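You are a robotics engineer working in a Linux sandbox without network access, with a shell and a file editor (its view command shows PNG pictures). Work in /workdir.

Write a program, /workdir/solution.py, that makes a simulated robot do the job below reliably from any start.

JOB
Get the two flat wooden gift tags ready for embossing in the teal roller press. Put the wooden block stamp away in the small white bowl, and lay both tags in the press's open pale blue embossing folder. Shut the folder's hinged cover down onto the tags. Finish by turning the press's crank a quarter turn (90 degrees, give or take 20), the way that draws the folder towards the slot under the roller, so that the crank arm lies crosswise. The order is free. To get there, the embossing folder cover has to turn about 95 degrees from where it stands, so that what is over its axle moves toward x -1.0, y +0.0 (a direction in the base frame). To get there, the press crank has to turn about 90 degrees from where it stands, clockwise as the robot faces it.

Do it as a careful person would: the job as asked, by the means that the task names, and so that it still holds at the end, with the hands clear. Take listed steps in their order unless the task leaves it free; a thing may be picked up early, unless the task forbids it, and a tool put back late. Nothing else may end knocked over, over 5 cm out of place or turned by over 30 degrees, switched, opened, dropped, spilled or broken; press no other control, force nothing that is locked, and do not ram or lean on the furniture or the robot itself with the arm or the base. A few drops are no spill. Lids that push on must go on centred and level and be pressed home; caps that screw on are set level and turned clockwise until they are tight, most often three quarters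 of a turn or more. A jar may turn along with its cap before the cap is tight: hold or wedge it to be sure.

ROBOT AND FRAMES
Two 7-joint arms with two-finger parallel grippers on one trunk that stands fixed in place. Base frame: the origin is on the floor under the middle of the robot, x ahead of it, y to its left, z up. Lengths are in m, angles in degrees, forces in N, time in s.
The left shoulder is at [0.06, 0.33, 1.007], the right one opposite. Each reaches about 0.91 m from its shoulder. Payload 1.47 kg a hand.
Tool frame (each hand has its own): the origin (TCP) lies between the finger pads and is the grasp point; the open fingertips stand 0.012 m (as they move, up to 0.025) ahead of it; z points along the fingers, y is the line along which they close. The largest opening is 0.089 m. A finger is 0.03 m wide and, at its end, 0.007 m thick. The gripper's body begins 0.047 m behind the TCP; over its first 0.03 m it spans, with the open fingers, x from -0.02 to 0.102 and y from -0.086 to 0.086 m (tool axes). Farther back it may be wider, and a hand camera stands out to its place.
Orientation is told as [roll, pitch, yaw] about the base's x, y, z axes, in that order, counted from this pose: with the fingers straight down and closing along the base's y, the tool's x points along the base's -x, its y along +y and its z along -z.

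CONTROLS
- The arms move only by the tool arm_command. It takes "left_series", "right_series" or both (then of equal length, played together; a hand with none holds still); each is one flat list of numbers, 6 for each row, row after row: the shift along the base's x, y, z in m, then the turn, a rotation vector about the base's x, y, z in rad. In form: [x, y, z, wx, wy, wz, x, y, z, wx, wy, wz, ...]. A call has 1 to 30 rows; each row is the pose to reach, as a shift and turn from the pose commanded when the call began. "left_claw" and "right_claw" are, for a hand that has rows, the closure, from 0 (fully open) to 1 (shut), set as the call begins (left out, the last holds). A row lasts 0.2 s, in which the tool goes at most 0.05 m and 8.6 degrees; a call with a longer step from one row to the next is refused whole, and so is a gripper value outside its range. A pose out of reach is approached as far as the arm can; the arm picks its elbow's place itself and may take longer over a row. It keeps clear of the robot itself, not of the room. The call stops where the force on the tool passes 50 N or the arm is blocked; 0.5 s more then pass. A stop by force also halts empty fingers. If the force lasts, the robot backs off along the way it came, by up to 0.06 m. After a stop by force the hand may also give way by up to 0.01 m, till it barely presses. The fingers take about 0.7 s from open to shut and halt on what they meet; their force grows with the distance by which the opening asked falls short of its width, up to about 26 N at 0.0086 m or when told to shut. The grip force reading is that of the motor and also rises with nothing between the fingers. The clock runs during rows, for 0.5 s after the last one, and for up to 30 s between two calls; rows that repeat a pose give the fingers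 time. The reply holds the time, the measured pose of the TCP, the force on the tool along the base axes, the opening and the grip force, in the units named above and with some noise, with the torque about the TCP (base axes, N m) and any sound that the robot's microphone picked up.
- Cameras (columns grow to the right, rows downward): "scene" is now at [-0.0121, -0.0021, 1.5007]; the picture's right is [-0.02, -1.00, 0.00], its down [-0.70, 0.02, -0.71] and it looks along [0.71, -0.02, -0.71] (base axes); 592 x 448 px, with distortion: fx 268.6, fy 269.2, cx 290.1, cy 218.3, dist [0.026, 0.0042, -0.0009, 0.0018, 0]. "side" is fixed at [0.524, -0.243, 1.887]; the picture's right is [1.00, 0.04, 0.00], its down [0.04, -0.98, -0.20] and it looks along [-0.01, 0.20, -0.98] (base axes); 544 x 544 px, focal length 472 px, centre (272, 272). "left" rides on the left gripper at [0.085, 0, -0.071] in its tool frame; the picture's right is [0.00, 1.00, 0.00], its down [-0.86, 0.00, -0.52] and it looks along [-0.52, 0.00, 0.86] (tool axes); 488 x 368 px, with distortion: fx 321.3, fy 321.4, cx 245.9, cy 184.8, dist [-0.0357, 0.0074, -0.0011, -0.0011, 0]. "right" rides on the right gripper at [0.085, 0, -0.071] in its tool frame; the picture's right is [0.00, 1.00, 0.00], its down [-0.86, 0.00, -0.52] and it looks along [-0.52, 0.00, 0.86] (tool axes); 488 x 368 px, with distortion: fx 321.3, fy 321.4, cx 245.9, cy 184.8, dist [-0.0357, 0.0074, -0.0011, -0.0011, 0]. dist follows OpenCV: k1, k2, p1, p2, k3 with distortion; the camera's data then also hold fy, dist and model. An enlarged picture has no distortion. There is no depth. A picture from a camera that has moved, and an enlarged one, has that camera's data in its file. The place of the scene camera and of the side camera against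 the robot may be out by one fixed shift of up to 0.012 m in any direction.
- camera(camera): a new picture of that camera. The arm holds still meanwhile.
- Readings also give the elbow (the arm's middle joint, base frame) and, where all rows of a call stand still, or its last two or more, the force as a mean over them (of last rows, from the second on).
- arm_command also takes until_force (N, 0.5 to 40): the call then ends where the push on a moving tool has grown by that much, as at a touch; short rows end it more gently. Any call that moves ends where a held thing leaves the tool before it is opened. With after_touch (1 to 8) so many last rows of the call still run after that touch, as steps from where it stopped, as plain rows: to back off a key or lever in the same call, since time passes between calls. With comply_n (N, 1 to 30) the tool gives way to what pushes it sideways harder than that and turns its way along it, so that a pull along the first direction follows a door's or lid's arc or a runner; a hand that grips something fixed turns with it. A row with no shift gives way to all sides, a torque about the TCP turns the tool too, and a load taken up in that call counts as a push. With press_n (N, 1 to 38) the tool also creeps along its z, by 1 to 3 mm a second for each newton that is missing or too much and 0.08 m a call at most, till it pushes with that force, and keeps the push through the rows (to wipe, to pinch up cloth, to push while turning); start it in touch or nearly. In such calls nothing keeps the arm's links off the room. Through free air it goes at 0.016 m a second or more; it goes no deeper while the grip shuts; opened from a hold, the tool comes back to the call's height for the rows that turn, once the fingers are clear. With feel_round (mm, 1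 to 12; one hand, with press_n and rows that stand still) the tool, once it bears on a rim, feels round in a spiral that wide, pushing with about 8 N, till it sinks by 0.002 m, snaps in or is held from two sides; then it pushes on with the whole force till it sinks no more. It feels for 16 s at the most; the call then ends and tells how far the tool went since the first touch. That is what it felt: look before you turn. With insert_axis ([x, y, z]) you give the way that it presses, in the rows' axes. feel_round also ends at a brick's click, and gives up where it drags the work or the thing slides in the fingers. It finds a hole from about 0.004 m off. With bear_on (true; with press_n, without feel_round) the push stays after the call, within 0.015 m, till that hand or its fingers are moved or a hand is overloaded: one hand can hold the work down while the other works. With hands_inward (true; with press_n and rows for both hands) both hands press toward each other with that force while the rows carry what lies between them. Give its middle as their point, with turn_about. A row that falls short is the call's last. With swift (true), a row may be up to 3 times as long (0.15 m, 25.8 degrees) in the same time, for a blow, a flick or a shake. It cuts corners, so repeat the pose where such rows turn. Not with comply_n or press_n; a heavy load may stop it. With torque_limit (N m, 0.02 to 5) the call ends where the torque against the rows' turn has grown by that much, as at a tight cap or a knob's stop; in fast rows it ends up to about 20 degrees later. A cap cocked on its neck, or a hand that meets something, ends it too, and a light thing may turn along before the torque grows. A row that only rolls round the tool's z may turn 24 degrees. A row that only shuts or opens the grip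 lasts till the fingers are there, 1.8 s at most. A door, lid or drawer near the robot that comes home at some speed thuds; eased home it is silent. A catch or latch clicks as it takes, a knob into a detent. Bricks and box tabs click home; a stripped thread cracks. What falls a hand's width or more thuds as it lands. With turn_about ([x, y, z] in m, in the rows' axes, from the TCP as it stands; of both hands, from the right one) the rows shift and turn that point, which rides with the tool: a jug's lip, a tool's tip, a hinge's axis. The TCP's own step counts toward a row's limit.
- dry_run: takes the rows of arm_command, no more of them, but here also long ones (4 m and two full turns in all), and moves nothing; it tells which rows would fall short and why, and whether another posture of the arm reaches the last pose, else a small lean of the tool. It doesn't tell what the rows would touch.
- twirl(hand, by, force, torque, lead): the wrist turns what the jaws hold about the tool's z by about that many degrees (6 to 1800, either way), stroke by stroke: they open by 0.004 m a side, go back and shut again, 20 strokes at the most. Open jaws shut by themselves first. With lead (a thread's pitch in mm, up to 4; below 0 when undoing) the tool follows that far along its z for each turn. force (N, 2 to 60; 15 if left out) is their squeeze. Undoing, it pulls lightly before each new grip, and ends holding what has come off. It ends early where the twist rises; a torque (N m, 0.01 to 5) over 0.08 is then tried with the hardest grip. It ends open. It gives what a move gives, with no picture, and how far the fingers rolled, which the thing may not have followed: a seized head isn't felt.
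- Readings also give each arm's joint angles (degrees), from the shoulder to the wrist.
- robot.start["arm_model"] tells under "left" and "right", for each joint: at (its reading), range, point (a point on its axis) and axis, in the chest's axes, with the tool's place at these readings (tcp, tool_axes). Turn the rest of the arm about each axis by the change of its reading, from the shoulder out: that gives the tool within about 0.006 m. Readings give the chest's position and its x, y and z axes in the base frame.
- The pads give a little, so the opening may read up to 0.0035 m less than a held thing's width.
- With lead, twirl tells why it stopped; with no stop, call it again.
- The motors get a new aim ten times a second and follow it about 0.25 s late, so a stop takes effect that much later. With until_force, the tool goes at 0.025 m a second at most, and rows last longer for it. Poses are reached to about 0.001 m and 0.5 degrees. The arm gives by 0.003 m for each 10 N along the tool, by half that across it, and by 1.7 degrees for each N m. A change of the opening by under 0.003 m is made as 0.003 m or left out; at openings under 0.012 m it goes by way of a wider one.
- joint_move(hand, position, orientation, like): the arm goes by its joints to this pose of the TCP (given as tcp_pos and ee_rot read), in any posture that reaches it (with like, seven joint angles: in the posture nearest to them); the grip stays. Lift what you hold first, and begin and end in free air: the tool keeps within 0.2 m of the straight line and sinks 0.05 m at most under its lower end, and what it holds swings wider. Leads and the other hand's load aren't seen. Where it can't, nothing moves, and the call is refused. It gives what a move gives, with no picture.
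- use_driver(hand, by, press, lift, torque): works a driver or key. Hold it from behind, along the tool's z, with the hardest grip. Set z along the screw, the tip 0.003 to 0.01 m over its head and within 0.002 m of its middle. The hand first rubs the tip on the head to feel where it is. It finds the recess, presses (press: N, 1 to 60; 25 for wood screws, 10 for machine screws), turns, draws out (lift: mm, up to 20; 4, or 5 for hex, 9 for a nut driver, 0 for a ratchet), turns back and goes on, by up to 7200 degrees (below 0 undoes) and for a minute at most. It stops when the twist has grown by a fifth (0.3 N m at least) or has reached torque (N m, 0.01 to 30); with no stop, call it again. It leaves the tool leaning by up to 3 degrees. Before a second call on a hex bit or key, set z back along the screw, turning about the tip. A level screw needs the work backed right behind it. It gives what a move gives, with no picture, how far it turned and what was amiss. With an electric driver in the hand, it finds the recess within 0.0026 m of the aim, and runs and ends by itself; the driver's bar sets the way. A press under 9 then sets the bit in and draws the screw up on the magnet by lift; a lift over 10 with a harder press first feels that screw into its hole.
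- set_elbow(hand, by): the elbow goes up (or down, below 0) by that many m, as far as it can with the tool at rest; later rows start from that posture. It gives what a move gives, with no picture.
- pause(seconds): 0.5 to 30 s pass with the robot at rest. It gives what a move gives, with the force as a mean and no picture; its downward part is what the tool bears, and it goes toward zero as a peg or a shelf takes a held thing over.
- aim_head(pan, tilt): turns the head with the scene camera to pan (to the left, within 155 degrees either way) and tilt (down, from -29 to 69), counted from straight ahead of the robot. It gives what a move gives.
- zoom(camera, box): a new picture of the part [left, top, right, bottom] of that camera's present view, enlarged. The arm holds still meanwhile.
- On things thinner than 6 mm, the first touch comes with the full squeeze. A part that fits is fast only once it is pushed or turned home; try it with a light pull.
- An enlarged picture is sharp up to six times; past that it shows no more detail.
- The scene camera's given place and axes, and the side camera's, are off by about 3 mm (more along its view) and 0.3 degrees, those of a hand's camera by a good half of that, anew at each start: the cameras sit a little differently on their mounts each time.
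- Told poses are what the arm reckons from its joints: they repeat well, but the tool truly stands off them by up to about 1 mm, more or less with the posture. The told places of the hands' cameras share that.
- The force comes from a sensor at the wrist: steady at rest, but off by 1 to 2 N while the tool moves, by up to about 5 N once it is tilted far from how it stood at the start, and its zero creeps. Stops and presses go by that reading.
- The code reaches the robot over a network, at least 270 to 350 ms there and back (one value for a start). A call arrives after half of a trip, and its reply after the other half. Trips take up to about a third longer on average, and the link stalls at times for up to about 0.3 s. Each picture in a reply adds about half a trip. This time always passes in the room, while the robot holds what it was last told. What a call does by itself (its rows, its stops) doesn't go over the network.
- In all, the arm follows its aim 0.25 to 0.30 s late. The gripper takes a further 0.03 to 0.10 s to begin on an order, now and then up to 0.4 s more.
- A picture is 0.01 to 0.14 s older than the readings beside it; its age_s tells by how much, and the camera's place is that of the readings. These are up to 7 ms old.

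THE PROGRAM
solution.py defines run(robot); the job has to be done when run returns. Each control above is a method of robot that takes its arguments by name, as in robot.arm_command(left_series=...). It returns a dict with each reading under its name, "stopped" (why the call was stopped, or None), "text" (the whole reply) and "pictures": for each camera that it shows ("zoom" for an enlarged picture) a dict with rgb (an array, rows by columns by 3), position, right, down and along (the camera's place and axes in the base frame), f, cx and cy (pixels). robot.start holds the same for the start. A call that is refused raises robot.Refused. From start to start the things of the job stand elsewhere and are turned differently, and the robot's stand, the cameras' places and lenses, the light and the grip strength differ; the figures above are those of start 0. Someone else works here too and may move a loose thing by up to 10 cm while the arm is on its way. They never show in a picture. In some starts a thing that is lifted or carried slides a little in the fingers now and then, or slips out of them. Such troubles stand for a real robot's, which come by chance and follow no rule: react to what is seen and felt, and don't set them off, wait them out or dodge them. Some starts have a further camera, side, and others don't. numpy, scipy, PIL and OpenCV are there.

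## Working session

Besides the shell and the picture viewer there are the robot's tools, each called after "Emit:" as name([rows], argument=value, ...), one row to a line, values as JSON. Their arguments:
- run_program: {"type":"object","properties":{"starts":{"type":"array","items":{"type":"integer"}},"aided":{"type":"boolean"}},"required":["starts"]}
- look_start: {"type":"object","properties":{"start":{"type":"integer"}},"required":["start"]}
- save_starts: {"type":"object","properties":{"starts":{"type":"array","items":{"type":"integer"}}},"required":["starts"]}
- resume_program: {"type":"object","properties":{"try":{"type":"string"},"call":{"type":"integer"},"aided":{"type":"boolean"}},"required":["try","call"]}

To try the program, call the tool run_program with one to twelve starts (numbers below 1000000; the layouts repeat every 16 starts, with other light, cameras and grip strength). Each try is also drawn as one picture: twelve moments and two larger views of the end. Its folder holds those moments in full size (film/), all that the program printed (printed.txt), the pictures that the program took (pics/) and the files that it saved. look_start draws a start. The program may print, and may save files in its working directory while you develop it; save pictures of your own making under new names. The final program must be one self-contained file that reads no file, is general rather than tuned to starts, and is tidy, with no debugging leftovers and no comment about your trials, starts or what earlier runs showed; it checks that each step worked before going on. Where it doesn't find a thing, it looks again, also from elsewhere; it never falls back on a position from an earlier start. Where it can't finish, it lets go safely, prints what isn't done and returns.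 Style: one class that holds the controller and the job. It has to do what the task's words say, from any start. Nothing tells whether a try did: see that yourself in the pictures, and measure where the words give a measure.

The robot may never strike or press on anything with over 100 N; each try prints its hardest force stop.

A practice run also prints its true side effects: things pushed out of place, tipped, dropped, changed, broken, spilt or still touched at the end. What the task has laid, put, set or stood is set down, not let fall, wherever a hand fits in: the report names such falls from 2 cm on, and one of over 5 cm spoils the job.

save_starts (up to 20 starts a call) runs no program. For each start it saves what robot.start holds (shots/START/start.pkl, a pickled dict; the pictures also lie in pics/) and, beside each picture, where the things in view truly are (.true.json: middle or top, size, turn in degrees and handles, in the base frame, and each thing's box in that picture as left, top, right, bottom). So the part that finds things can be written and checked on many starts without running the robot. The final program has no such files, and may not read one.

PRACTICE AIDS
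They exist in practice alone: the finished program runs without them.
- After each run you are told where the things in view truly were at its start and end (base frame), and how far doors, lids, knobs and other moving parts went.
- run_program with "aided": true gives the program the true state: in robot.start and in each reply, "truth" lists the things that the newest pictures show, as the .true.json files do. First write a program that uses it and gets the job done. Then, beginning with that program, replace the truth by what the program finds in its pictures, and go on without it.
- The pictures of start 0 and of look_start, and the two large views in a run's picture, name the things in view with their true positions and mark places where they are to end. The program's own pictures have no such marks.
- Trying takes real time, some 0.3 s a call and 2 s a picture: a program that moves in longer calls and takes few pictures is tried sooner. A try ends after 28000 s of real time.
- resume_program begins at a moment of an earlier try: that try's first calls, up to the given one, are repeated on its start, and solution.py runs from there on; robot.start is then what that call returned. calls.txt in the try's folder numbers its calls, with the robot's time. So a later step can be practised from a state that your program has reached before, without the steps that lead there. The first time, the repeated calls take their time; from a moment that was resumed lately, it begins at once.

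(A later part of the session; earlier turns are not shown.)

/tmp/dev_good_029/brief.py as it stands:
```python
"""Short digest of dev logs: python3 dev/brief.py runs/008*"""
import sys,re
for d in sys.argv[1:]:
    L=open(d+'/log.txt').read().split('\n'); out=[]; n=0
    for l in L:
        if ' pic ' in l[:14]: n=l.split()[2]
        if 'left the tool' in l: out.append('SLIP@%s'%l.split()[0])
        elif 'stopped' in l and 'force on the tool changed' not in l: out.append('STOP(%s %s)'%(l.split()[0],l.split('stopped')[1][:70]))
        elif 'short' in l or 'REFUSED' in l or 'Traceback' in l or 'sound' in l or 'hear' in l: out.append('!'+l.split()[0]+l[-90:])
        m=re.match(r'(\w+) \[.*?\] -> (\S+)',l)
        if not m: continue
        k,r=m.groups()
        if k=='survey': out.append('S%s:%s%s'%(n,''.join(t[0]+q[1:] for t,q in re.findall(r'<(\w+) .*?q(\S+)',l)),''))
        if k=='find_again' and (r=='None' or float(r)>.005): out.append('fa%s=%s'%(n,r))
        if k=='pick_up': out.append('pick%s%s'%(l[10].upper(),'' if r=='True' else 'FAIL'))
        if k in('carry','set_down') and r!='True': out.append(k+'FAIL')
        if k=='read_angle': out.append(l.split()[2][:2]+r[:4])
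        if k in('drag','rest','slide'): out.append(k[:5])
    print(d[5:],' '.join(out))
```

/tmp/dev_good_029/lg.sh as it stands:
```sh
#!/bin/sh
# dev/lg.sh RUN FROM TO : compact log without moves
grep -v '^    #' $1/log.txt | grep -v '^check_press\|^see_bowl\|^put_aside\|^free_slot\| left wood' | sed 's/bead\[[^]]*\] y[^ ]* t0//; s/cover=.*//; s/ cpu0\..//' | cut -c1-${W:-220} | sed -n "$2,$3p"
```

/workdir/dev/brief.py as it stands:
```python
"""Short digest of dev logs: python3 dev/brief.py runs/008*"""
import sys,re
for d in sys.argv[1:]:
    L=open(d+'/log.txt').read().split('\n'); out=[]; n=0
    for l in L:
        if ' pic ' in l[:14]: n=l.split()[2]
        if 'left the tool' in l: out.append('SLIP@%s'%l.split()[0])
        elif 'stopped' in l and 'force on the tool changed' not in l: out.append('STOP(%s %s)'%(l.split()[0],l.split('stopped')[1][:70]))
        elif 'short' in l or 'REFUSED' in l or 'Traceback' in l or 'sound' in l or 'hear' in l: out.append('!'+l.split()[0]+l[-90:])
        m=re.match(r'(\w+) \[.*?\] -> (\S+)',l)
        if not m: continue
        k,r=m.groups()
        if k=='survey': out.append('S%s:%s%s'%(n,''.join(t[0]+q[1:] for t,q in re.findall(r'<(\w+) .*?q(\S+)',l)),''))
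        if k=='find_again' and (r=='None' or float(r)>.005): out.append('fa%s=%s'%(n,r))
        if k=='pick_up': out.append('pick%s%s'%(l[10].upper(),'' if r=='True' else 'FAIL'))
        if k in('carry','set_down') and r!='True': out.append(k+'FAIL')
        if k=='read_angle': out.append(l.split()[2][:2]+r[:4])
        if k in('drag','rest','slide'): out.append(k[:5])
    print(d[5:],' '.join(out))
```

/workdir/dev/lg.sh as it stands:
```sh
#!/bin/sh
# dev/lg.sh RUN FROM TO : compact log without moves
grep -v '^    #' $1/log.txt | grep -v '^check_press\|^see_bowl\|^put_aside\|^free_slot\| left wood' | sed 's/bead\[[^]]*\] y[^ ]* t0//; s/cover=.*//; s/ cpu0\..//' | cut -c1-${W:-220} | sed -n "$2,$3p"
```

Emit:
run_program(starts=[149,150,151,152,153,154,155,156,157,158,159,160])

```text
start 149: the program ran to its end; ended at 234 s after 117 calls; force stops 0; side effects: none; picture: runs/035_start149/film.png
truly, at the start (base frame, m): wood block stamp middle [0.648, 0.035, 0.819], turned -90.0 degrees; bead dish middle [0.622, -0.457, 0.776], turned -34.0 degrees; plywood gift tag middle [0.666, -0.127, 0.761], turned -84.0 degrees; embossing folder top [0.658, 0.035, 0.806], turned -90.0 degrees; plywood gift tag middle [0.576, -0.186, 0.761], turned 98.0 degrees; embossing folder cover middle [0.73, 0.035, 0.876], turned to 95.0 degrees (shut 0.0, open 99.0); press crank middle [0.534, 0.15, 0.863], turned to 0.0 degrees (shut 0.0, open 360.0)
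truly, at the end (base frame, m): wood block stamp middle [0.622, -0.459, 0.777], turned -90.0 degrees; bead dish middle [0.622, -0.457, 0.776], turned -34.0 degrees; plywood gift tag middle [0.653, 0.072, 0.808], turned 0.0 degrees; embossing folder top [0.658, 0.049, 0.806], turned -90.0 degrees; plywood gift tag middle [0.653, 0.0, 0.807], turned -180.0 degrees; embossing folder cover middle [0.657, 0.049, 0.813], turned to 3.8 degrees (shut 0.0, open 99.0); press crank middle [0.534, 0.118, 0.831], turned to 90.2 degrees (shut 0.0, open 360.0); press roller middle [0.66, 0.15, 0.831], turned to 41.3 degrees (shut 0.0, open 360.0); embossing press middle [0.66, 0.15, 0.819], turned -90.0 degrees; press bed middle [0.66, 0.049, 0.8], slid to 0.0144 (shut 0.0, open 0.23)
truly, parts that move: embossing folder cover turns from 0 (shut) to 99 (open) degrees: 95 at the start, 3.8 to 95.1 on the way, 3.8 at the end; press crank turns from 0 (shut) to 360 (open) degrees: 0 at the start, 0 to 90.2 on the way, 90.2 at the end; press roller turns from 0 (shut) to 360 (open) degrees: 0 at the start, 0 to 41.3 on the way, 41.3 at the end; press bed slides from 0 (shut) to 230 (open) mm: 0 at the start, 0 to 14.4 on the way, 14.4 at the end; punch plunger slides from 0 (shut) to 16 (open) mm: -0 at the start, -0 to -0 on the way, -0 at the end; punch lever turns from -9 (shut) to 2 (open) degrees: -9 at the start, -9 to -9 on the way, -9 at the end
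Done: stamp in the bowl, tags under the cover, crank crosswise.
clock 233.6 pics 34 calls 117

start 150: the program ran to its end; ended at 321 s after 165 calls; force stops 0; side effects: none; picture: runs/035_start150/film.png
truly, at the start (base frame, m): wood block stamp middle [0.648, 0.035, 0.819], turned -90.0 degrees; bead dish middle [0.641, -0.341, 0.776], turned 177.0 degrees; plywood gift tag middle [0.698, -0.134, 0.761], turned -119.0 degrees; embossing folder top [0.658, 0.035, 0.806], turned -90.0 degrees; plywood gift tag middle [0.589, -0.194, 0.761], turned 76.0 degrees; embossing folder cover middle [0.73, 0.035, 0.876], turned to 95.0 degrees (shut 0.0, open 99.0); press crank middle [0.534, 0.15, 0.863], turned to 0.0 degrees (shut 0.0, open 360.0); press roller middle [0.66, 0.15, 0.831], turned to 0.0 degrees (shut 0.0, open 360.0)
truly, at the end (base frame, m): wood block stamp middle [0.639, -0.342, 0.777], turned -90.0 degrees; bead dish middle [0.641, -0.341, 0.776], turned 177.0 degrees; plywood gift tag middle [0.651, 0.001, 0.808], turned 0.0 degrees; embossing folder top [0.658, 0.05, 0.806], turned -90.0 degrees; plywood gift tag middle [0.652, 0.072, 0.807], turned 180.0 degrees; embossing folder cover middle [0.657, 0.05, 0.813], turned to 3.6 degrees (shut 0.0, open 99.0); press crank middle [0.534, 0.118, 0.83], turned to 91.0 degrees (shut 0.0, open 360.0); press roller middle [0.66, 0.15, 0.831], turned to 41.6 degrees (shut 0.0, open 360.0); embossing press middle [0.66, 0.15, 0.819], turned -90.0 degrees; press bed middle [0.66, 0.05, 0.8], slid to 0.0145 (shut 0.0, open 0.23)
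truly, parts that move: embossing folder cover turns from 0 (shut) to 99 (open) degrees: 95 at the start, 3.6 to 95.1 on the way, 3.6 at the end; press crank turns from 0 (shut) to 360 (open) degrees: 0 at the start, 0 to 91 on the way, 91 at the end; press roller turns from 0 (shut) to 360 (open) degrees: 0 at the start, 0 to 41.6 on the way, 41.6 at the end; press bed slides from 0 (shut) to 230 (open) mm: 0 at the start, 0 to 14.5 on the way, 14.5 at the end; punch plunger slides from 0 (shut) to 16 (open) mm: -0 at the start, -0 to -0 on the way, -0 at the end; punch lever turns from -9 (shut) to 2 (open) degrees: -9 at the start, -9 to -9 on the way, -9 at the end
Done: stamp in the bowl, tags under the cover, crank crosswise.
clock 320.4 pics 48 calls 165

start 151: the program ran to its end; ended at 241 s after 117 calls; force stops 0; side effects: none; picture: runs/035_start151/film.png
truly, at the start (base frame, m): wood block stamp middle [0.648, -0.015, 0.819], turned -90.0 degrees; bead dish middle [0.606, -0.356, 0.776], turned 151.0 degrees; plywood gift tag middle [0.717, -0.185, 0.761], turned -4.0 degrees; embossing folder top [0.658, -0.015, 0.806], turned -90.0 degrees; plywood gift tag middle [0.559, -0.176, 0.761], turned 88.0 degrees; embossing folder cover middle [0.73, -0.015, 0.876], turned to 95.0 degrees (shut 0.0, open 99.0); press crank middle [0.534, 0.1, 0.863], turned to 0.0 degrees (shut 0.0, open 360.0)
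truly, at the end (base frame, m): wood block stamp middle [0.606, -0.359, 0.777], turned -90.0 degrees; bead dish middle [0.606, -0.356, 0.776], turned 151.0 degrees; plywood gift tag middle [0.654, -0.05, 0.807], turned -180.0 degrees; embossing folder top [0.658, -0.001, 0.806], turned -90.0 degrees; plywood gift tag middle [0.655, 0.021, 0.807], turned 180.0 degrees; embossing folder cover middle [0.657, -0.001, 0.813], turned to 3.9 degrees (shut 0.0, open 99.0); press crank middle [0.534, 0.068, 0.831], turned to 89.7 degrees (shut 0.0, open 360.0); press roller middle [0.66, 0.1, 0.831], turned to 41.0 degrees (shut 0.0, open 360.0); embossing press middle [0.66, 0.1, 0.819], turned -90.0 degrees; press bed middle [0.66, -0.001, 0.8], slid to 0.0143 (shut 0.0, open 0.23)
truly, parts that move: embossing folder cover turns from 0 (shut) to 99 (open) degrees: 95 at the start, 3.9 to 95.1 on the way, 3.9 at the end; press crank turns from 0 (shut) to 360 (open) degrees: 0 at the start, 0 to 89.7 on the way, 89.7 at the end; press roller turns from 0 (shut) to 360 (open) degrees: 0 at the start, 0 to 41 on the way, 41 at the end; press bed slides from 0 (shut) to 230 (open) mm: 0 at the start, 0 to 14.3 on the way, 14.3 at the end; punch plunger slides from 0 (shut) to 16 (open) mm: -0 at the start, -0 to -0 on the way, -0 at the end; punch lever turns from -9 (shut) to 2 (open) degrees: -9 at the start, -9 to -9 on the way, -9 at the end
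Done: stamp in the bowl, tags under the cover, crank crosswise.
clock 239.7 pics 32 calls 117

start 152: the program ran to its end; ended at 235 s after 116 calls; force stops 0; side effects: none; picture: runs/035_start152/film.png
truly, at the start (base frame, m): wood block stamp middle [0.648, -0.015, 0.819], turned -90.0 degrees; bead dish middle [0.597, -0.489, 0.776], turned -95.0 degrees; plywood gift tag middle [0.63, -0.221, 0.761], turned -83.0 degrees; embossing folder top [0.658, -0.015, 0.806], turned -90.0 degrees; plywood gift tag middle [0.546, -0.208, 0.761], turned -129.0 degrees; embossing folder cover middle [0.73, -0.015, 0.876], turned to 95.0 degrees (shut 0.0, open 99.0); press crank middle [0.534, 0.1, 0.863], turned to 0.0 degrees (shut 0.0, open 360.0)
truly, at the end (base frame, m): wood block stamp middle [0.6, -0.488, 0.778], turned -90.0 degrees; bead dish middle [0.597, -0.489, 0.776], turned -95.0 degrees; plywood gift tag middle [0.648, -0.052, 0.808], turned 0.0 degrees; embossing folder top [0.658, 0.0, 0.806], turned -90.0 degrees; plywood gift tag middle [0.646, 0.02, 0.807], turned 0.0 degrees; embossing folder cover middle [0.657, 0.0, 0.812], turned to 3.0 degrees (shut 0.0, open 99.0); press crank middle [0.534, 0.068, 0.83], turned to 91.9 degrees (shut 0.0, open 360.0); press roller middle [0.66, 0.1, 0.831], turned to 42.1 degrees (shut 0.0, open 360.0); embossing press middle [0.66, 0.1, 0.819], turned -90.0 degrees; press bed middle [0.66, 0.0, 0.8], slid to 0.0147 (shut 0.0, open 0.23)
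truly, parts that move: embossing folder cover turns from 0 (shut) to 99 (open) degrees: 95 at the start, 3 to 95.1 on the way, 3 at the end; press crank turns from 0 (shut) to 360 (open) degrees: 0 at the start, 0 to 91.9 on the way, 91.9 at the end; press roller turns from 0 (shut) to 360 (open) degrees: 0 at the start, 0 to 42.1 on the way, 42.1 at the end; press bed slides from 0 (shut) to 230 (open) mm: 0 at the start, 0 to 14.7 on the way, 14.7 at the end; punch plunger slides from 0 (shut) to 16 (open) mm: -0 at the start, -0 to -0 on the way, -0 at the end; punch lever turns from -9 (shut) to 2 (open) degrees: -9 at the start, -9 to -9 on the way, -9 at the end
Done: stamp in the bowl, tags under the cover, crank crosswise.
clock 234.1 pics 33 calls 116

start 153: the program ran to its end; ended at 239 s after 118 calls; force stops 0; side effects: none; picture: runs/035_start153/film.png
truly, at the start (base frame, m): wood block stamp middle [0.648, 0.035, 0.819], turned -90.0 degrees; bead dish middle [0.655, -0.485, 0.776], turned -70.0 degrees; plywood gift tag middle [0.626, -0.144, 0.761], turned -136.0 degrees; embossing folder top [0.658, 0.035, 0.806], turned -90.0 degrees; plywood gift tag middle [0.577, -0.282, 0.761], turned -106.0 degrees; embossing folder cover middle [0.73, 0.035, 0.876], turned to 95.0 degrees (shut 0.0, open 99.0); press crank middle [0.534, 0.15, 0.863], turned to 0.0 degrees (shut 0.0, open 360.0)
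truly, at the end (base frame, m): wood block stamp middle [0.655, -0.489, 0.777], turned -90.0 degrees; bead dish middle [0.655, -0.485, 0.776], turned -69.0 degrees; plywood gift tag middle [0.648, 0.069, 0.808], turned 0.0 degrees; embossing folder top [0.658, 0.05, 0.806], turned -90.0 degrees; plywood gift tag middle [0.647, -0.002, 0.807], turned 0.0 degrees; embossing folder cover middle [0.657, 0.05, 0.812], turned to 3.1 degrees (shut 0.0, open 99.0); press crank middle [0.534, 0.118, 0.829], turned to 92.2 degrees (shut 0.0, open 360.0); press roller middle [0.66, 0.15, 0.831], turned to 42.2 degrees (shut 0.0, open 360.0); embossing press middle [0.66, 0.15, 0.819], turned -90.0 degrees; press bed middle [0.66, 0.05, 0.8], slid to 0.0147 (shut 0.0, open 0.23)
truly, parts that move: embossing folder cover turns from 0 (shut) to 99 (open) degrees: 95 at the start, 3.1 to 95.1 on the way, 3.1 at the end; press crank turns from 0 (shut) to 360 (open) degrees: 0 at the start, 0 to 92.2 on the way, 92.2 at the end; press roller turns from 0 (shut) to 360 (open) degrees: 0 at the start, 0 to 42.2 on the way, 42.2 at the end; press bed slides from 0 (shut) to 230 (open) mm: 0 at the start, 0 to 14.7 on the way, 14.7 at the end; punch plunger slides from 0 (shut) to 16 (open) mm: -0 at the start, -0 to -0 on the way, -0 at the end; punch lever turns from -9 (shut) to 2 (open) degrees: -9 at the start, -9 to -9 on the way, -9 at the end
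Done: stamp in the bowl, tags under the cover, crank crosswise.
clock 238.5 pics 34 calls 118

start 154: the program ran to its end; ended at 243 s after 119 calls; force stops 0; side effects: none; picture: runs/035_start154/film.png
truly, at the start (base frame, m): wood block stamp middle [0.598, -0.015, 0.819], turned -90.0 degrees; bead dish middle [0.643, -0.498, 0.776], turned -157.0 degrees; plywood gift tag middle [0.525, -0.228, 0.761], turned 57.0 degrees; embossing folder top [0.608, -0.015, 0.806], turned -90.0 degrees; plywood gift tag middle [0.56, -0.333, 0.761], turned 176.0 degrees; embossing folder cover middle [0.68, -0.015, 0.876], turned to 95.0 degrees (shut 0.0, open 99.0); press crank middle [0.484, 0.1, 0.863], turned to 0.0 degrees (shut 0.0, open 360.0)
truly, at the end (base frame, m): wood block stamp middle [0.643, -0.502, 0.778], turned -90.0 degrees; bead dish middle [0.643, -0.498, 0.776], turned -157.0 degrees; plywood gift tag middle [0.6, 0.02, 0.807], turned -180.0 degrees; embossing folder top [0.608, -0.001, 0.806], turned -90.0 degrees; plywood gift tag middle [0.599, -0.051, 0.807], turned 0.0 degrees; embossing folder cover middle [0.607, -0.001, 0.812], turned to 3.3 degrees (shut 0.0, open 99.0); press crank middle [0.484, 0.068, 0.831], turned to 90.0 degrees (shut 0.0, open 360.0); press roller middle [0.61, 0.1, 0.831], turned to 41.2 degrees (shut 0.0, open 360.0); embossing press middle [0.61, 0.1, 0.819], turned -90.0 degrees; press bed middle [0.61, -0.001, 0.8], slid to 0.0144 (shut 0.0, open 0.23); crinkled foil piece middle [0.833, -0.436, 0.762], its own corners [[0.773, -0.381, 0.76], [0.8, -0.493, 0.764], [0.894, -0.489, 0.764], [0.866, -0.365, 0.761]], 100% lying open; silicone mat middle [0.817, -0.484, 0.761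], its own corners [[0.724, -0.434, 0.761], [0.767, -0.577, 0.761], [0.91, -0.533, 0.761], [0.866, -0.39, 0.761]], 100% lying open; white backing paper middle [0.845, -0.442, 0.763], its own corners [[0.784, -0.38, 0.761], [0.829, -0.472, 0.778], [0.905, -0.507, 0.767], [0.872, -0.36, 0.761]], 95% lying open
truly, parts that move: embossing folder cover turns from 0 (shut) to 99 (open) degrees: 95 at the start, 3.3 to 95.1 on the way, 3.3 at the end; press crank turns from 0 (shut) to 360 (open) degrees: 0 at the start, 0 to 90 on the way, 90 at the end; press roller turns from 0 (shut) to 360 (open) degrees: 0 at the start, 0 to 41.2 on the way, 41.2 at the end; press bed slides from 0 (shut) to 230 (open) mm: 0 at the start, 0 to 14.4 on the way, 14.4 at the end; punch plunger slides from 0 (shut) to 16 (open) mm: -0 at the start, -0 to -0 on the way, -0 at the end; punch lever turns from -9 (shut) to 2 (open) degrees: -9 at the start, -9 to -9 on the way, -9 at the end
Done: stamp in the bowl, tags under the cover, crank crosswise.
clock 242.7 pics 34 calls 119

start 155: the program ran to its end; ended at 319 s after 158 calls; force stops 0; side effects: none; picture: runs/035_start155/film.png
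truly, at the start (base frame, m): wood block stamp middle [0.648, -0.015, 0.819], turned -90.0 degrees; bead dish middle [0.6, -0.456, 0.776], turned -96.0 degrees; plywood gift tag middle [0.68, -0.19, 0.761], turned 0.0 degrees; embossing folder top [0.658, -0.015, 0.806], turned -90.0 degrees; plywood gift tag middle [0.573, -0.167, 0.761], turned 161.0 degrees; embossing folder cover middle [0.73, -0.015, 0.876], turned to 95.0 degrees (shut 0.0, open 99.0); press crank middle [0.534, 0.1, 0.863], turned to 0.0 degrees (shut 0.0, open 360.0)
truly, at the end (base frame, m): wood block stamp middle [0.6, -0.456, 0.78], turned -90.0 degrees; bead dish middle [0.6, -0.456, 0.776], turned -96.0 degrees; plywood gift tag middle [0.651, -0.052, 0.807], turned 180.0 degrees; embossing folder top [0.658, 0.0, 0.806], turned -90.0 degrees; plywood gift tag middle [0.652, 0.019, 0.807], turned -180.0 degrees; embossing folder cover middle [0.657, 0.0, 0.813], turned to 3.5 degrees (shut 0.0, open 99.0); press crank middle [0.534, 0.068, 0.83], turned to 91.9 degrees (shut 0.0, open 360.0); press roller middle [0.66, 0.1, 0.831], turned to 42.1 degrees (shut 0.0, open 360.0); embossing press middle [0.66, 0.1, 0.819], turned -90.0 degrees; press bed middle [0.66, 0.0, 0.8], slid to 0.0147 (shut 0.0, open 0.23)
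truly, parts that move: embossing folder cover turns from 0 (shut) to 99 (open) degrees: 95 at the start, 3.5 to 95.2 on the way, 3.5 at the end; press crank turns from 0 (shut) to 360 (open) degrees: 0 at the start, 0 to 91.9 on the way, 91.9 at the end; press roller turns from 0 (shut) to 360 (open) degrees: 0 at the start, 0 to 42.1 on the way, 42.1 at the end; press bed slides from 0 (shut) to 230 (open) mm: 0 at the start, 0 to 14.7 on the way, 14.7 at the end; punch plunger slides from 0 (shut) to 16 (open) mm: -0 at the start, -0 to -0 on the way, -0 at the end; punch lever turns from -9 (shut) to 2 (open) degrees: -9 at the start, -9 to -9 on the way, -9 at the end
Done: stamp in the bowl, tags under the cover, crank crosswise.
clock 318.7 pics 45 calls 158

start 156: the program ran to its end; ended at 234 s after 116 calls; force stops 0; side effects: none; picture: runs/035_start156/film.png
truly, at the start (base frame, m): wood block stamp middle [0.598, 0.035, 0.819], turned -90.0 degrees; bead dish middle [0.64, -0.376, 0.776], turned 120.0 degrees; plywood gift tag middle [0.643, -0.155, 0.761], turned -140.0 degrees; embossing folder top [0.608, 0.035, 0.806], turned -90.0 degrees; plywood gift tag middle [0.483, -0.207, 0.761], turned 95.0 degrees; embossing folder cover middle [0.68, 0.035, 0.876], turned to 95.0 degrees (shut 0.0, open 99.0); press crank middle [0.484, 0.15, 0.863], turned to 0.0 degrees (shut 0.0, open 360.0); press roller middle [0.61, 0.15, 0.831], turned to 0.0 degrees (shut 0.0, open 360.0)
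truly, at the end (base frame, m): wood block stamp middle [0.641, -0.377, 0.777], turned -90.0 degrees; bead dish middle [0.64, -0.376, 0.776], turned 120.0 degrees; plywood gift tag middle [0.606, 0.072, 0.808], turned 0.0 degrees; embossing folder top [0.608, 0.05, 0.806], turned -90.0 degrees; plywood gift tag middle [0.606, 0.0, 0.807], turned -180.0 degrees; embossing folder cover middle [0.607, 0.05, 0.813], turned to 4.1 degrees (shut 0.0, open 99.0); press crank middle [0.484, 0.118, 0.829], turned to 93.1 degrees (shut 0.0, open 360.0); press roller middle [0.61, 0.15, 0.831], turned to 42.6 degrees (shut 0.0, open 360.0); embossing press middle [0.61, 0.15, 0.819], turned -90.0 degrees; press bed middle [0.61, 0.05, 0.8], slid to 0.0149 (shut 0.0, open 0.23); silicone mat middle [0.817, -0.434, 0.761], its own corners [[0.724, -0.384, 0.761], [0.767, -0.527, 0.761], [0.91, -0.483, 0.761], [0.866, -0.34, 0.761]], 100% lying open; crinkled foil piece middle [0.833, -0.386, 0.762], its own corners [[0.773, -0.331, 0.76], [0.8, -0.443, 0.764], [0.894, -0.439, 0.764], [0.866, -0.315, 0.761]], 100% lying open; white backing paper middle [0.845, -0.392, 0.763], its own corners [[0.784, -0.33, 0.761], [0.83, -0.422, 0.778], [0.905, -0.457, 0.767], [0.872, -0.31, 0.761]], 95% lying open; printed backing paper middle [0.815, -0.498, 0.764], its own corners [[0.768, -0.489, 0.77], [0.769, -0.558, 0.761], [0.863, -0.556, 0.76], [0.862, -0.488, 0.77]], 77% lying open; grid paper sheet middle [0.85, -0.398, 0.76], its own corners [[0.71, -0.182, 0.76], [0.71, -0.614, 0.76], [0.99, -0.614, 0.76], [0.99, -0.182, 0.76]], 100% lying open
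truly, parts that move: embossing folder cover turns from 0 (shut) to 99 (open) degrees: 95 at the start, 4.1 to 95.1 on the way, 4.1 at the end; press crank turns from 0 (shut) to 360 (open) degrees: 0 at the start, 0 to 93.1 on the way, 93.1 at the end; press roller turns from 0 (shut) to 360 (open) degrees: 0 at the start, 0 to 42.6 on the way, 42.6 at the end; press bed slides from 0 (shut) to 230 (open) mm: 0 at the start, 0 to 14.9 on the way, 14.9 at the end; punch plunger slides from 0 (shut) to 16 (open) mm: -0 at the start, -0 to -0 on the way, -0 at the end; punch lever turns from -9 (shut) to 2 (open) degrees: -9 at the start, -9 to -9 on the way, -9 at the end
Done: stamp in the bowl, tags under the cover, crank crosswise.
clock 233.4 pics 33 calls 116

start 157: the program ran to its end; ended at 242 s after 123 calls; force stops 0; side effects: none; picture: runs/035_start157/film.png
truly, at the start (base frame, m): wood block stamp middle [0.648, 0.035, 0.819], turned -90.0 degrees; bead dish middle [0.562, -0.467, 0.776], turned -28.0 degrees; plywood gift tag middle [0.692, -0.117, 0.761], turned 148.0 degrees; embossing folder top [0.658, 0.035, 0.806], turned -90.0 degrees; plywood gift tag middle [0.585, -0.142, 0.761], turned 18.0 degrees; embossing folder cover middle [0.73, 0.035, 0.876], turned to 95.0 degrees (shut 0.0, open 99.0); press crank middle [0.534, 0.15, 0.863], turned to 0.0 degrees (shut 0.0, open 360.0); press roller middle [0.66, 0.15, 0.831], turned to 0.0 degrees (shut 0.0, open 360.0); press bed middle [0.66, 0.035, 0.8], slid to 0.0 (shut 0.0, open 0.23); embossing press middle [0.66, 0.15, 0.819], turned -90.0 degrees
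truly, at the end (base frame, m): wood block stamp middle [0.562, -0.469, 0.777], turned -90.0 degrees; bead dish middle [0.562, -0.467, 0.776], turned -28.0 degrees; plywood gift tag middle [0.652, 0.071, 0.807], turned -180.0 degrees; embossing folder top [0.658, 0.049, 0.806], turned -90.0 degrees; plywood gift tag middle [0.651, 0.0, 0.807], turned -179.0 degrees; embossing folder cover middle [0.657, 0.049, 0.813], turned to 3.5 degrees (shut 0.0, open 99.0); press crank middle [0.534, 0.118, 0.831], turned to 90.0 degrees (shut 0.0, open 360.0); press roller middle [0.66, 0.15, 0.831], turned to 41.2 degrees (shut 0.0, open 360.0); embossing press middle [0.66, 0.15, 0.819], turned -90.0 degrees; press bed middle [0.66, 0.049, 0.8], slid to 0.0144 (shut 0.0, open 0.23)
truly, parts that move: embossing folder cover turns from 0 (shut) to 99 (open) degrees: 95 at the start, 3.5 to 95.1 on the way, 3.5 at the end; press crank turns from 0 (shut) to 360 (open) degrees: 0 at the start, 0 to 90 on the way, 90 at the end; press roller turns from 0 (shut) to 360 (open) degrees: 0 at the start, 0 to 41.2 on the way, 41.2 at the end; press bed slides from 0 (shut) to 230 (open) mm: 0 at the start, 0 to 14.4 on the way, 14.4 at the end; punch lever turns from -9 (shut) to 2 (open) degrees: -9 at the start, -9 to -9 on the way, -9 at the end; punch plunger slides from 0 (shut) to 16 (open) mm: -0 at the start, -0 to -0 on the way, -0 at the end
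Done: stamp in the bowl, tags under the cover, crank crosswise.
clock 240.9 pics 36 calls 123

start 158: the program ran to its end; ended at 218 s after 109 calls; force stops 0; side effects: none; picture: runs/035_start158/film.png
truly, at the start (base frame, m): wood block stamp middle [0.598, 0.085, 0.819], turned -90.0 degrees; bead dish middle [0.534, -0.266, 0.776], turned 127.0 degrees; plywood gift tag middle [0.613, -0.073, 0.761], turned -55.0 degrees; embossing folder top [0.608, 0.085, 0.806], turned -90.0 degrees; plywood gift tag middle [0.498, -0.132, 0.761], turned 71.0 degrees; embossing folder cover middle [0.68, 0.085, 0.876], turned to 95.0 degrees (shut 0.0, open 99.0); press crank middle [0.484, 0.2, 0.863], turned to 0.0 degrees (shut 0.0, open 360.0)
truly, at the end (base frame, m): wood block stamp middle [0.536, -0.27, 0.777], turned -90.0 degrees; bead dish middle [0.535, -0.267, 0.776], turned 127.0 degrees; plywood gift tag middle [0.601, 0.12, 0.807], turned 0.0 degrees; embossing folder top [0.608, 0.099, 0.806], turned -90.0 degrees; plywood gift tag middle [0.603, 0.049, 0.807], turned 180.0 degrees; embossing folder cover middle [0.607, 0.099, 0.813], turned to 3.6 degrees (shut 0.0, open 99.0); press crank middle [0.484, 0.168, 0.831], turned to 89.2 degrees (shut 0.0, open 360.0); press roller middle [0.61, 0.2, 0.831], turned to 40.8 degrees (shut 0.0, open 360.0); embossing press middle [0.61, 0.2, 0.819], turned -90.0 degrees; press bed middle [0.61, 0.099, 0.8], slid to 0.0142 (shut 0.0, open 0.23); silicone mat middle [0.817, -0.384, 0.761], its own corners [[0.724, -0.334, 0.761], [0.767, -0.477, 0.761], [0.91, -0.433, 0.761], [0.866, -0.29, 0.761]], 100% lying open; printed backing paper middle [0.815, -0.448, 0.764],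 its own corners [[0.768, -0.439, 0.77], [0.769, -0.508, 0.761], [0.863, -0.506, 0.76], [0.862, -0.438, 0.77]], 77% lying open; red and green acetate leaf middle [0.78, -0.517, 0.761], its own corners [[0.755, -0.493, 0.761], [0.756, -0.542, 0.761], [0.807, -0.536, 0.761], [0.811, -0.498, 0.761]], 100% lying open; crinkled foil piece middle [0.833, -0.336, 0.762], its own corners [[0.773, -0.281, 0.76], [0.8, -0.393, 0.764], [0.894, -0.389, 0.764], [0.866, -0.265, 0.761]], 100% lying open; white backing paper middle [0.845, -0.342, 0.763], its own corners [[0.784, -0.28, 0.761], [0.83, -0.372, 0.778], [0.905, -0.407, 0.767], [0.872, -0.26, 0.761]], 95% lying open; grid paper sheet middle [0.85, -0.348, 0.76], its own corners [[0.71, -0.132, 0.76], [0.71, -0.564, 0.76], [0.99, -0.564, 0.76], [0.99, -0.132, 0.76]], 100% lying open
truly, parts that move: embossing folder cover turns from 0 (shut) to 99 (open) degrees: 95 at the start, 3.6 to 95.1 on the way, 3.6 at the end; press crank turns from 0 (shut) to 360 (open) degrees: 0 at the start, 0 to 89.2 on the way, 89.2 at the end; press roller turns from 0 (shut) to 360 (open) degrees: 0 at the start, 0 to 40.8 on the way, 40.8 at the end; press bed slides from 0 (shut) to 230 (open) mm: 0 at the start, 0 to 14.2 on the way, 14.2 at the end; punch plunger slides from 0 (shut) to 16 (open) mm: -0 at the start, -0 to -0 on the way, -0 at the end; punch lever turns from -9 (shut) to 2 (open) degrees: -9 at the start, -9 to -9 on the way, -9 at the end
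Done: stamp in the bowl, tags under the cover, crank crosswise.
clock 217.3 pics 30 calls 109

start 159: the program ran to its end; ended at 260 s after 133 calls; force stops 0; side effects: none; picture: runs/035_start159/film.png
truly, at the start (base frame, m): wood block stamp middle [0.598, 0.035, 0.819], turned -90.0 degrees; bead dish middle [0.517, -0.46, 0.776], turned 59.0 degrees; plywood gift tag middle [0.614, -0.131, 0.761], turned -74.0 degrees; embossing folder top [0.608, 0.035, 0.806], turned -90.0 degrees; plywood gift tag middle [0.577, -0.249, 0.761], turned -167.0 degrees; embossing folder cover middle [0.68, 0.035, 0.876], turned to 95.0 degrees (shut 0.0, open 99.0); press crank middle [0.484, 0.15, 0.863], turned to 0.0 degrees (shut 0.0, open 360.0); press roller middle [0.61, 0.15, 0.831], turned to 0.0 degrees (shut 0.0, open 360.0); press bed middle [0.61, 0.035, 0.8], slid to 0.0 (shut 0.0, open 0.23); embossing press middle [0.61, 0.15, 0.819], turned -90.0 degrees
truly, at the end (base frame, m): wood block stamp middle [0.517, -0.46, 0.777], turned -90.0 degrees; bead dish middle [0.517, -0.46, 0.776], turned 59.0 degrees; plywood gift tag middle [0.599, 0.07, 0.808], turned 0.0 degrees; embossing folder top [0.608, 0.05, 0.806], turned -90.0 degrees; plywood gift tag middle [0.598, 0.0, 0.807], turned 0.0 degrees; embossing folder cover middle [0.607, 0.05, 0.812], turned to 3.2 degrees (shut 0.0, open 99.0); press crank middle [0.484, 0.118, 0.829], turned to 92.5 degrees (shut 0.0, open 360.0); press roller middle [0.61, 0.15, 0.831], turned to 42.3 degrees (shut 0.0, open 360.0); embossing press middle [0.61, 0.15, 0.819], turned -90.0 degrees; press bed middle [0.61, 0.05, 0.8], slid to 0.0148 (shut 0.0, open 0.23); silicone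 mat middle [0.817, -0.434, 0.761], its own corners [[0.724, -0.384, 0.761], [0.767, -0.527, 0.761], [0.91, -0.483, 0.761], [0.866, -0.34, 0.761]], 100% lying open; crinkled foil piece middle [0.833, -0.386, 0.762], its own corners [[0.773, -0.331, 0.76], [0.8, -0.443, 0.764], [0.894, -0.439, 0.764], [0.866, -0.315, 0.761]], 100% lying open; white backing paper middle [0.845, -0.392, 0.763], its own corners [[0.784, -0.33, 0.761], [0.83, -0.422, 0.778], [0.905, -0.457, 0.767], [0.872, -0.31, 0.761]], 95% lying open; printed backing paper middle [0.815, -0.498, 0.764], its own corners [[0.768, -0.489, 0.77], [0.769, -0.558, 0.761], [0.863, -0.556, 0.76], [0.862, -0.488, 0.77]], 77% lying open; grid paper sheet middle [0.85, -0.398, 0.76], its own corners [[0.71, -0.182, 0.76], [0.71, -0.614, 0.76], [0.99, -0.614, 0.76], [0.99, -0.182, 0.76]], 100% lying open
truly, parts that move: embossing folder cover turns from 0 (shut) to 99 (open) degrees: 95 at the start, 3.2 to 95.1 on the way, 3.2 at the end; press crank turns from 0 (shut) to 360 (open) degrees: 0 at the start, 0 to 92.5 on the way, 92.5 at the end; press roller turns from 0 (shut) to 360 (open) degrees: 0 at the start, 0 to 42.3 on the way, 42.3 at the end; press bed slides from 0 (shut) to 230 (open) mm: 0 at the start, 0 to 14.8 on the way, 14.8 at the end; punch lever turns from -9 (shut) to 2 (open) degrees: -9 at the start, -9 to -9 on the way, -9 at the end; punch plunger slides from 0 (shut) to 16 (open) mm: -0 at the start, -0 to -0 on the way, -0 at the end
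Done: stamp in the bowl, tags under the cover, crank crosswise.
clock 259.6 pics 40 calls 133

start 160: the program ran to its end; ended at 236 s after 117 calls; force stops 0; side effects: none; picture: runs/035_start160/film.png
truly, at the start (base frame, m): wood block stamp middle [0.598, 0.035, 0.819], turned -90.0 degrees; bead dish middle [0.635, -0.44, 0.776], turned 100.0 degrees; plywood gift tag middle [0.474, -0.276, 0.761], turned 121.0 degrees; embossing folder top [0.608, 0.035, 0.806], turned -90.0 degrees; plywood gift tag middle [0.597, -0.171, 0.761], turned 161.0 degrees; embossing folder cover middle [0.68, 0.035, 0.876], turned to 95.0 degrees (shut 0.0, open 99.0); press crank middle [0.484, 0.15, 0.863], turned to 0.0 degrees (shut 0.0, open 360.0); press roller middle [0.61, 0.15, 0.831], turned to 0.0 degrees (shut 0.0, open 360.0)
truly, at the end (base frame, m): wood block stamp middle [0.635, -0.443, 0.777], turned -90.0 degrees; bead dish middle [0.635, -0.44, 0.776], turned 100.0 degrees; plywood gift tag middle [0.604, -0.002, 0.807], turned -180.0 degrees; embossing folder top [0.608, 0.05, 0.806], turned -90.0 degrees; plywood gift tag middle [0.605, 0.069, 0.807], turned -180.0 degrees; embossing folder cover middle [0.607, 0.05, 0.813], turned to 3.9 degrees (shut 0.0, open 99.0); press crank middle [0.484, 0.118, 0.829], turned to 92.2 degrees (shut 0.0, open 360.0); press roller middle [0.61, 0.15, 0.831], turned to 42.2 degrees (shut 0.0, open 360.0); embossing press middle [0.61, 0.15, 0.819], turned -90.0 degrees; press bed middle [0.61, 0.05, 0.8], slid to 0.0147 (shut 0.0, open 0.23); silicone mat middle [0.817, -0.434, 0.761], its own corners [[0.724, -0.384, 0.761], [0.767, -0.527, 0.761], [0.91, -0.483, 0.761],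 [0.866, -0.34, 0.761]], 100% lying open; crinkled foil piece middle [0.833, -0.386, 0.762], its own corners [[0.773, -0.331, 0.76], [0.8, -0.443, 0.764], [0.894, -0.439, 0.764], [0.866, -0.315, 0.761]], 100% lying open; white backing paper middle [0.845, -0.392, 0.763], its own corners [[0.784, -0.33, 0.761], [0.83, -0.422, 0.778], [0.905, -0.457, 0.767], [0.872, -0.31, 0.761]], 95% lying open; printed backing paper middle [0.815, -0.498, 0.764], its own corners [[0.768, -0.489, 0.77], [0.769, -0.558, 0.761], [0.863, -0.556, 0.76], [0.862, -0.488, 0.77]], 77% lying open; grid paper sheet middle [0.85, -0.398, 0.76], its own corners [[0.71, -0.182, 0.76], [0.71, -0.614, 0.76], [0.99, -0.614, 0.76], [0.99, -0.182, 0.76]], 100% lying open
truly, parts that move: embossing folder cover turns from 0 (shut) to 99 (open) degrees: 95 at the start, 3.9 to 95.1 on the way, 3.9 at the end; press crank turns from 0 (shut) to 360 (open) degrees: 0 at the start, 0 to 92.2 on the way, 92.2 at the end; press roller turns from 0 (shut) to 360 (open) degrees: 0 at the start, 0 to 42.2 on the way, 42.2 at the end; press bed slides from 0 (shut) to 230 (open) mm: 0 at the start, 0 to 14.7 on the way, 14.7 at the end; punch plunger slides from 0 (shut) to 16 (open) mm: -0 at the start, -0 to -0 on the way, -0 at the end; punch lever turns from -9 (shut) to 2 (open) degrees: -9 at the start, -9 to -9 on the way, -9 at the end
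Done: stamp in the bowl, tags under the cover, crank crosswise.
clock 235.7 pics 34 calls 117
```

```bash
cd /workdir; python3 dev/brief.py runs/035* | sed 's/S\([0-9]*\):[st.0-9]*/S\1/g; s/far as the arm can: row [0-9]* (row [0-9]*: the arm is//g' | cut -c1-330
```

```text
035_start149 rest S6 pickS S13 pickT S20 pickT S27 co94.0 rest co5.00 rest rest cr0.00 cr90.0
035_start150 rest S5 pickS S11 fa13=None pickTFAIL S16 pickT SLIP@#53 carryFAIL S21 pickT S27 drag pickTFAIL S31 drag pickTFAIL S35 pickT S41 co94.0 rest co4.00 rest rest cr-1.0 cr92.0
035_start151 rest S5 pickS S11 fa13=0.0837 pickT S19 pickT S25 co96.0 rest co5.00 rest rest cr-1.0 cr89.0
035_start152 rest S5 pickS S12 fa13=0.0057 pickT S19 pickT S26 co94.0 rest co4.00 rest rest cr-1.0 cr93.0
035_start153 rest S6 pickS S13 pickT S20 pickT S27 co92.0 rest co3.00 rest rest cr-1.0 cr93.0
035_start154 rest S6 pickS S13 pickT S20 pickT S27 co91.0 rest co4.00 rest rest cr-1.0 cr92.0
035_start155 rest S5 fa7=0.0503 pickSFAIL S12 pickS carryFAIL S17 pickS S24 pickT S31 pickT S38 co95.0 rest co5.00 rest rest cr-1.0 cr92.0
035_start156 rest S5 pickS S12 pickT S19 pickT S26 co96.0 rest co5.00 rest rest cr-1.0 cr94.0
035_start157 rest S5 pickS S13 fa15=0.0683 pickT S22 pickT S29 co94.0 rest co4.00 rest rest cr-1.0 cr91.0
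035_start158 rest S5 pickS S11 pickT S17 pickT S23 co93.0 rest co4.00 rest rest cr-1.0 cr92.0
035_start159 rest S5 pickS S13 pickT S20 fa22=None pickTFAIL S26 pickT S33 co95.0 rest co4.00 rest rest cr-1.0 cr92.0
035_start160 rest S6 pickS S13 pickT S20 pickT S27 co94.0 rest co5.00 rest rest cr-1.0 cr94.0
```

View /workdir/runs/035_start155/film.png

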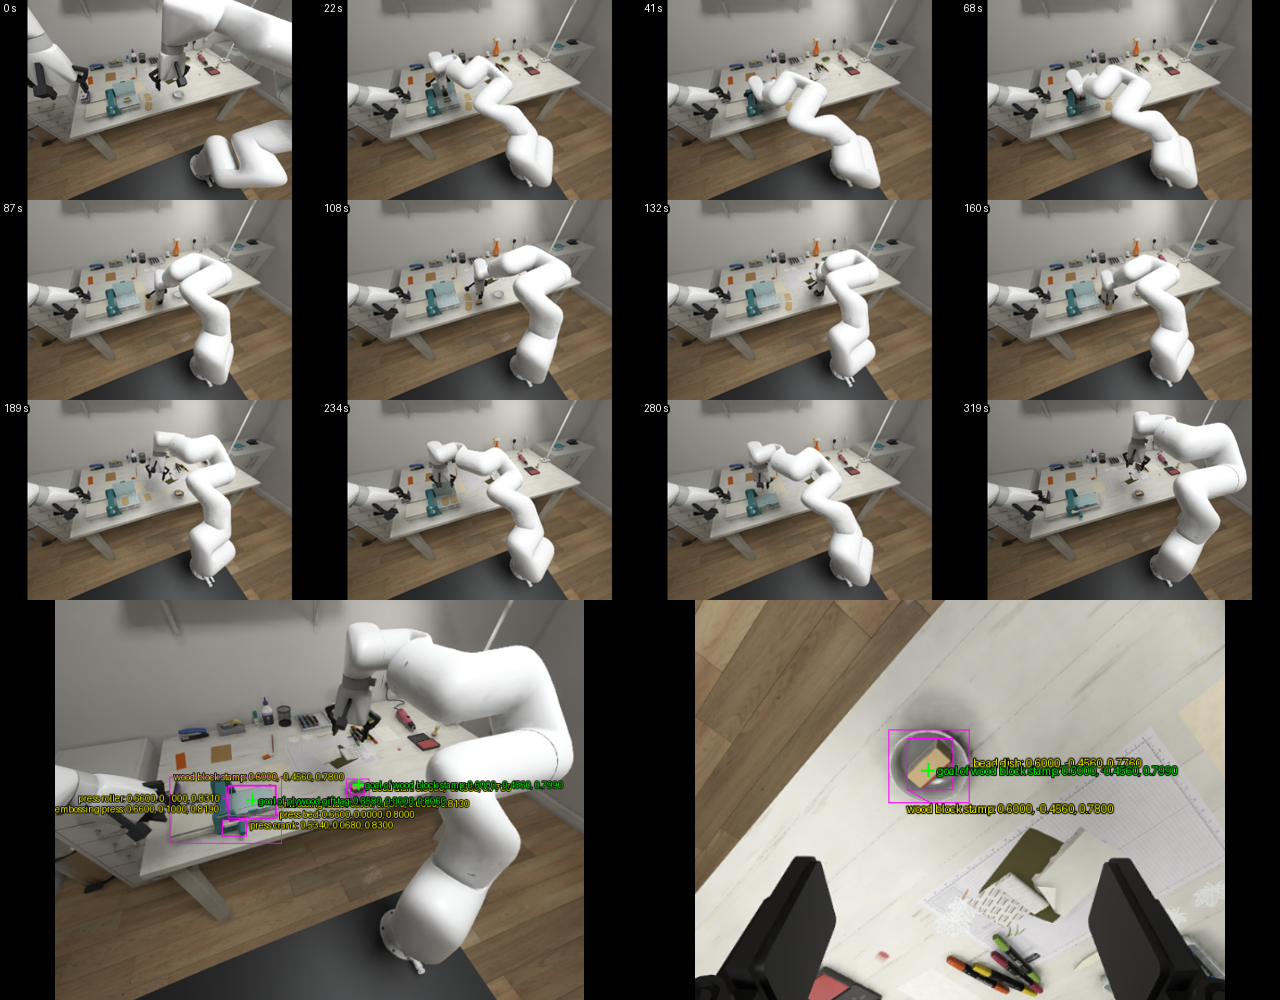

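```bash
cd /workdir && W=230 dev/lg.sh runs/035_start155 1 400 | grep -v " pic " | sed -n 3,24p | sed 's/<tag [^>]*>,\? \?//g' | cut -c1-200; echo == 150;  W=260 dev/lg.sh runs/035_start150 1 400 | grep -v " pic " | sed -n 16,48p | sed 's/<stamp [^>]*>,\? \?//g; s/bowl=[^]]*\]//' | grep -v "^approach\|^plan_lay" | cut -c1-160
```

```text
survey [] -> None bowl=[0.5998, -0.454, 0.794] things=[<stamp [ 0.6467 -0.0155  0.824 ] y90 q1.00 h0.019>, ] cpu1.9
find_again [<stamp [ 0.6478 -0.0143  0.824 ] y90 q1.00 h0.019>] -> 0.0017
find_again [<stamp [0.6849 0.0195 0.824 ] y89 q1.00 h0.019>] -> 0.0503
find_again [<stamp [0.6853 0.02   0.824 ] y90 q1.00 h0.019>] -> 0.0011
find_again [<stamp [0.6857 0.0196 0.824 ] y90 q1.00 h0.019>] -> 0.0007
approach [<stamp [0.6857 0.0196 0.824 ] y90 q1.00 h0.019>] -> {'pose': '[0.6746, 0.0196, 0.8441, 28.0, 0.0, -90.1148]', 'opening': '0.0470', 'width': '0.0310'} cpu1.4
pick_up [<stamp [0.6857 0.0196 0.824 ] y90 q1.00 h0.019>] -> False held=None cpu1.5
survey [] -> None bowl=[0.6, -0.4539, 0.794] things=[<stamp [0.6792 0.0193 0.824 ] y89 q0.92 h0.019>] cpu1.6
find_again [<stamp [0.6779 0.0204 0.824 ] y89 q0.92 h0.019>] -> 0.0018
find_again [<stamp [0.6782 0.0185 0.824 ] y90 q0.92 h0.019>] -> 0.0021
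approach [<stamp [0.6782 0.0185 0.824 ] y90 q0.92 h0.019>] -> {'pose': '[0.6693, 0.0185, 0.8423, 22.0, 0.0, -89.9661]', 'opening': '0.0470', 'width': '0.0310'} cpu1.1
pick_up [<stamp [0.6782 0.0185 0.824 ] y90 q0.92 h0.019>] -> True held=<held c[-0.001   0.      0.0256] w0.0287> cpu1.1
carry [[0.6, -0.4831, 0.8418, 0.0, 0.3, -90.0]] -> False
carry [[0.569, -0.2622, 0.8088, 0.0, 0.3, -90.1]] -> True
set_down [[0.569, -0.2622, 0.8088, 0.0, 0.3, -90.1], 0.0120] -> True
survey [] -> None bowl=[0.5993, -0.4541, 0.794] things=[<stamp [ 0.5691 -0.2599  0.778 ] y89 q0.90 h0.019>] cpu1.8
find_again [<stamp [ 0.5689 -0.2579  0.777 ] y90 q0.94 h0.031>] -> 0.0026
find_again [<stamp [ 0.5687 -0.2577  0.777 ] y90 q0.94 h0.031>] -> 0.0003
approach [<stamp [ 0.5687 -0.2577  0.777 ] y90 q0.94 h0.031>] -> {'pose': '[0.5687, -0.2577, 0.8018, 0.0, 0.0, -90.3086]', 'opening': '0.0410', 'width': '0.0250'}
pick_up [<stamp [ 0.5687 -0.2577  0.777 ] y90 q0.94 h0.031>] -> True held=<held c[-0.0001  0.      0.0248] w0.0273>
carry [[0.5993, -0.484, 0.8348, 0.0, 0.1, -90.0]] -> True
check_load [view] -> None held=<held c[-0.0001  0.      0.0248] w0.0273>
== 150
survey [] -> None  things=[<tag [ 0.5885 -0.195   0.7615] y76 q1.00 h0.003>, <tag [ 0.6702 -0.1873  0.7615] y241 q1.00 h0.003>, ] cpu1.6
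find_again [<tag [ 0.6695 -0.1858  0.7615] y240 q1.00 h0.003>] -> 0.0017
find_again [<tag [ 0.6692 -0.1863  0.7615] y240 q1.00 h0.003>] -> 0.0006
pick_up [<tag [ 0.6692 -0.1863  0.7612] y240 q1.00 h0.003>] -> True held=<held c[0.0005 0.     0.0206] w0.0560>
carry [[0.6518, 0.057, 0.8294, 0.0, -2.0, -0.027]] -> False
survey [] -> None  things=[<tag [ 0.5885 -0.1951  0.7612] y76 q1.00 h0.003>, <tag [ 0.6312 -0.0861  0.7612] y2 q1.00 h0.003>, ] cpu2.1
find_again [<tag [ 0.587  -0.1944  0.7612] y76 q1.00 h0.003>] -> 0.0017
find_again [<tag [ 0.5871 -0.1943  0.7612] y76 q1.00 h0.003>] -> 0.0001
pick_up [<tag [ 0.5871 -0.1943  0.7612] y76 q1.00 h0.003>] -> True held=<held c[0.0007 0.     0.0207] w0.0560>
carry [[0.652, 0.057, 0.8296, 0.0, -2.0, -0.027]] -> True
check_load [view] -> None held=<held c[0.0008 0.     0.0186] w0.0560>
set_down [[0.6529, 0.056, 0.8286, 3.0, 0.0, -0.027], 0.0080] -> True
survey [] -> None  things=[<tag [0.6539 0.0556 0.8072] y180 q1.00 h0.003>, <tag [ 0.6312 -0.0862  0.7612] y2 q1.00 h0.003>, ] cpu2.4
plan_drag [<tag [ 0.6312 -0.0862  0.7612] y2 q1.00 h0.003>] -> [[0.6312, -0.0862, 0.7877, 0.0, 0.0, -66.8793], [0.5762, -0.0862, 0.7877, 0.0, 0.0, -66.8793]]
find_again [<tag [ 0.6303 -0.0858  0.7612] y2 q1.00 h0.003>] -> 0.0010
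drag [<tag [ 0.6303 -0.0858  0.7612] y2 q1.00 h0.003>] -> None
pick_up [<tag [ 0.6303 -0.0858  0.7612] y2 q1.00 h0.003>] -> False held=None
survey [] -> None  things=[<tag [0.6539 0.0553 0.8072] y180 q1.00 h0.003>, <tag [ 0.5917 -0.0849  0.7612] y2 q0.99 h0.003>, ] cpu2.5
plan_drag [<tag [ 0.5917 -0.0849  0.7612] y2 q0.99 h0.003>] -> [[0.5917, -0.0849, 0.7877, 0.0, 0.0, -65.2453], [0.5631, -0.1014, 0.7877, 0.0, 0.0, -65.2453]]
find_again [<tag [ 0.5906 -0.0851  0.7612] y2 q0.99 h0.003>] -> 0.0012
drag [<tag [ 0.5906 -0.0851  0.7612] y2 q0.99 h0.003>] -> None
pick_up [<tag [ 0.5906 -0.0851  0.7612] y2 q0.99 h0.003>] -> False held=None
survey [] -> None  things=[<tag [0.6536 0.0554 0.8072] y180 q1.00 h0.003>, <tag [ 0.5734 -0.0952  0.7612] y2 q1.00 h0.003>, ] cpu2.2
find_again [<tag [ 0.574  -0.0952  0.7612] y2 q1.00 h0.003>] -> 0.0007
find_again [<tag [ 0.5742 -0.0952  0.7612] y2 q1.00 h0.003>] -> 0.0003
```

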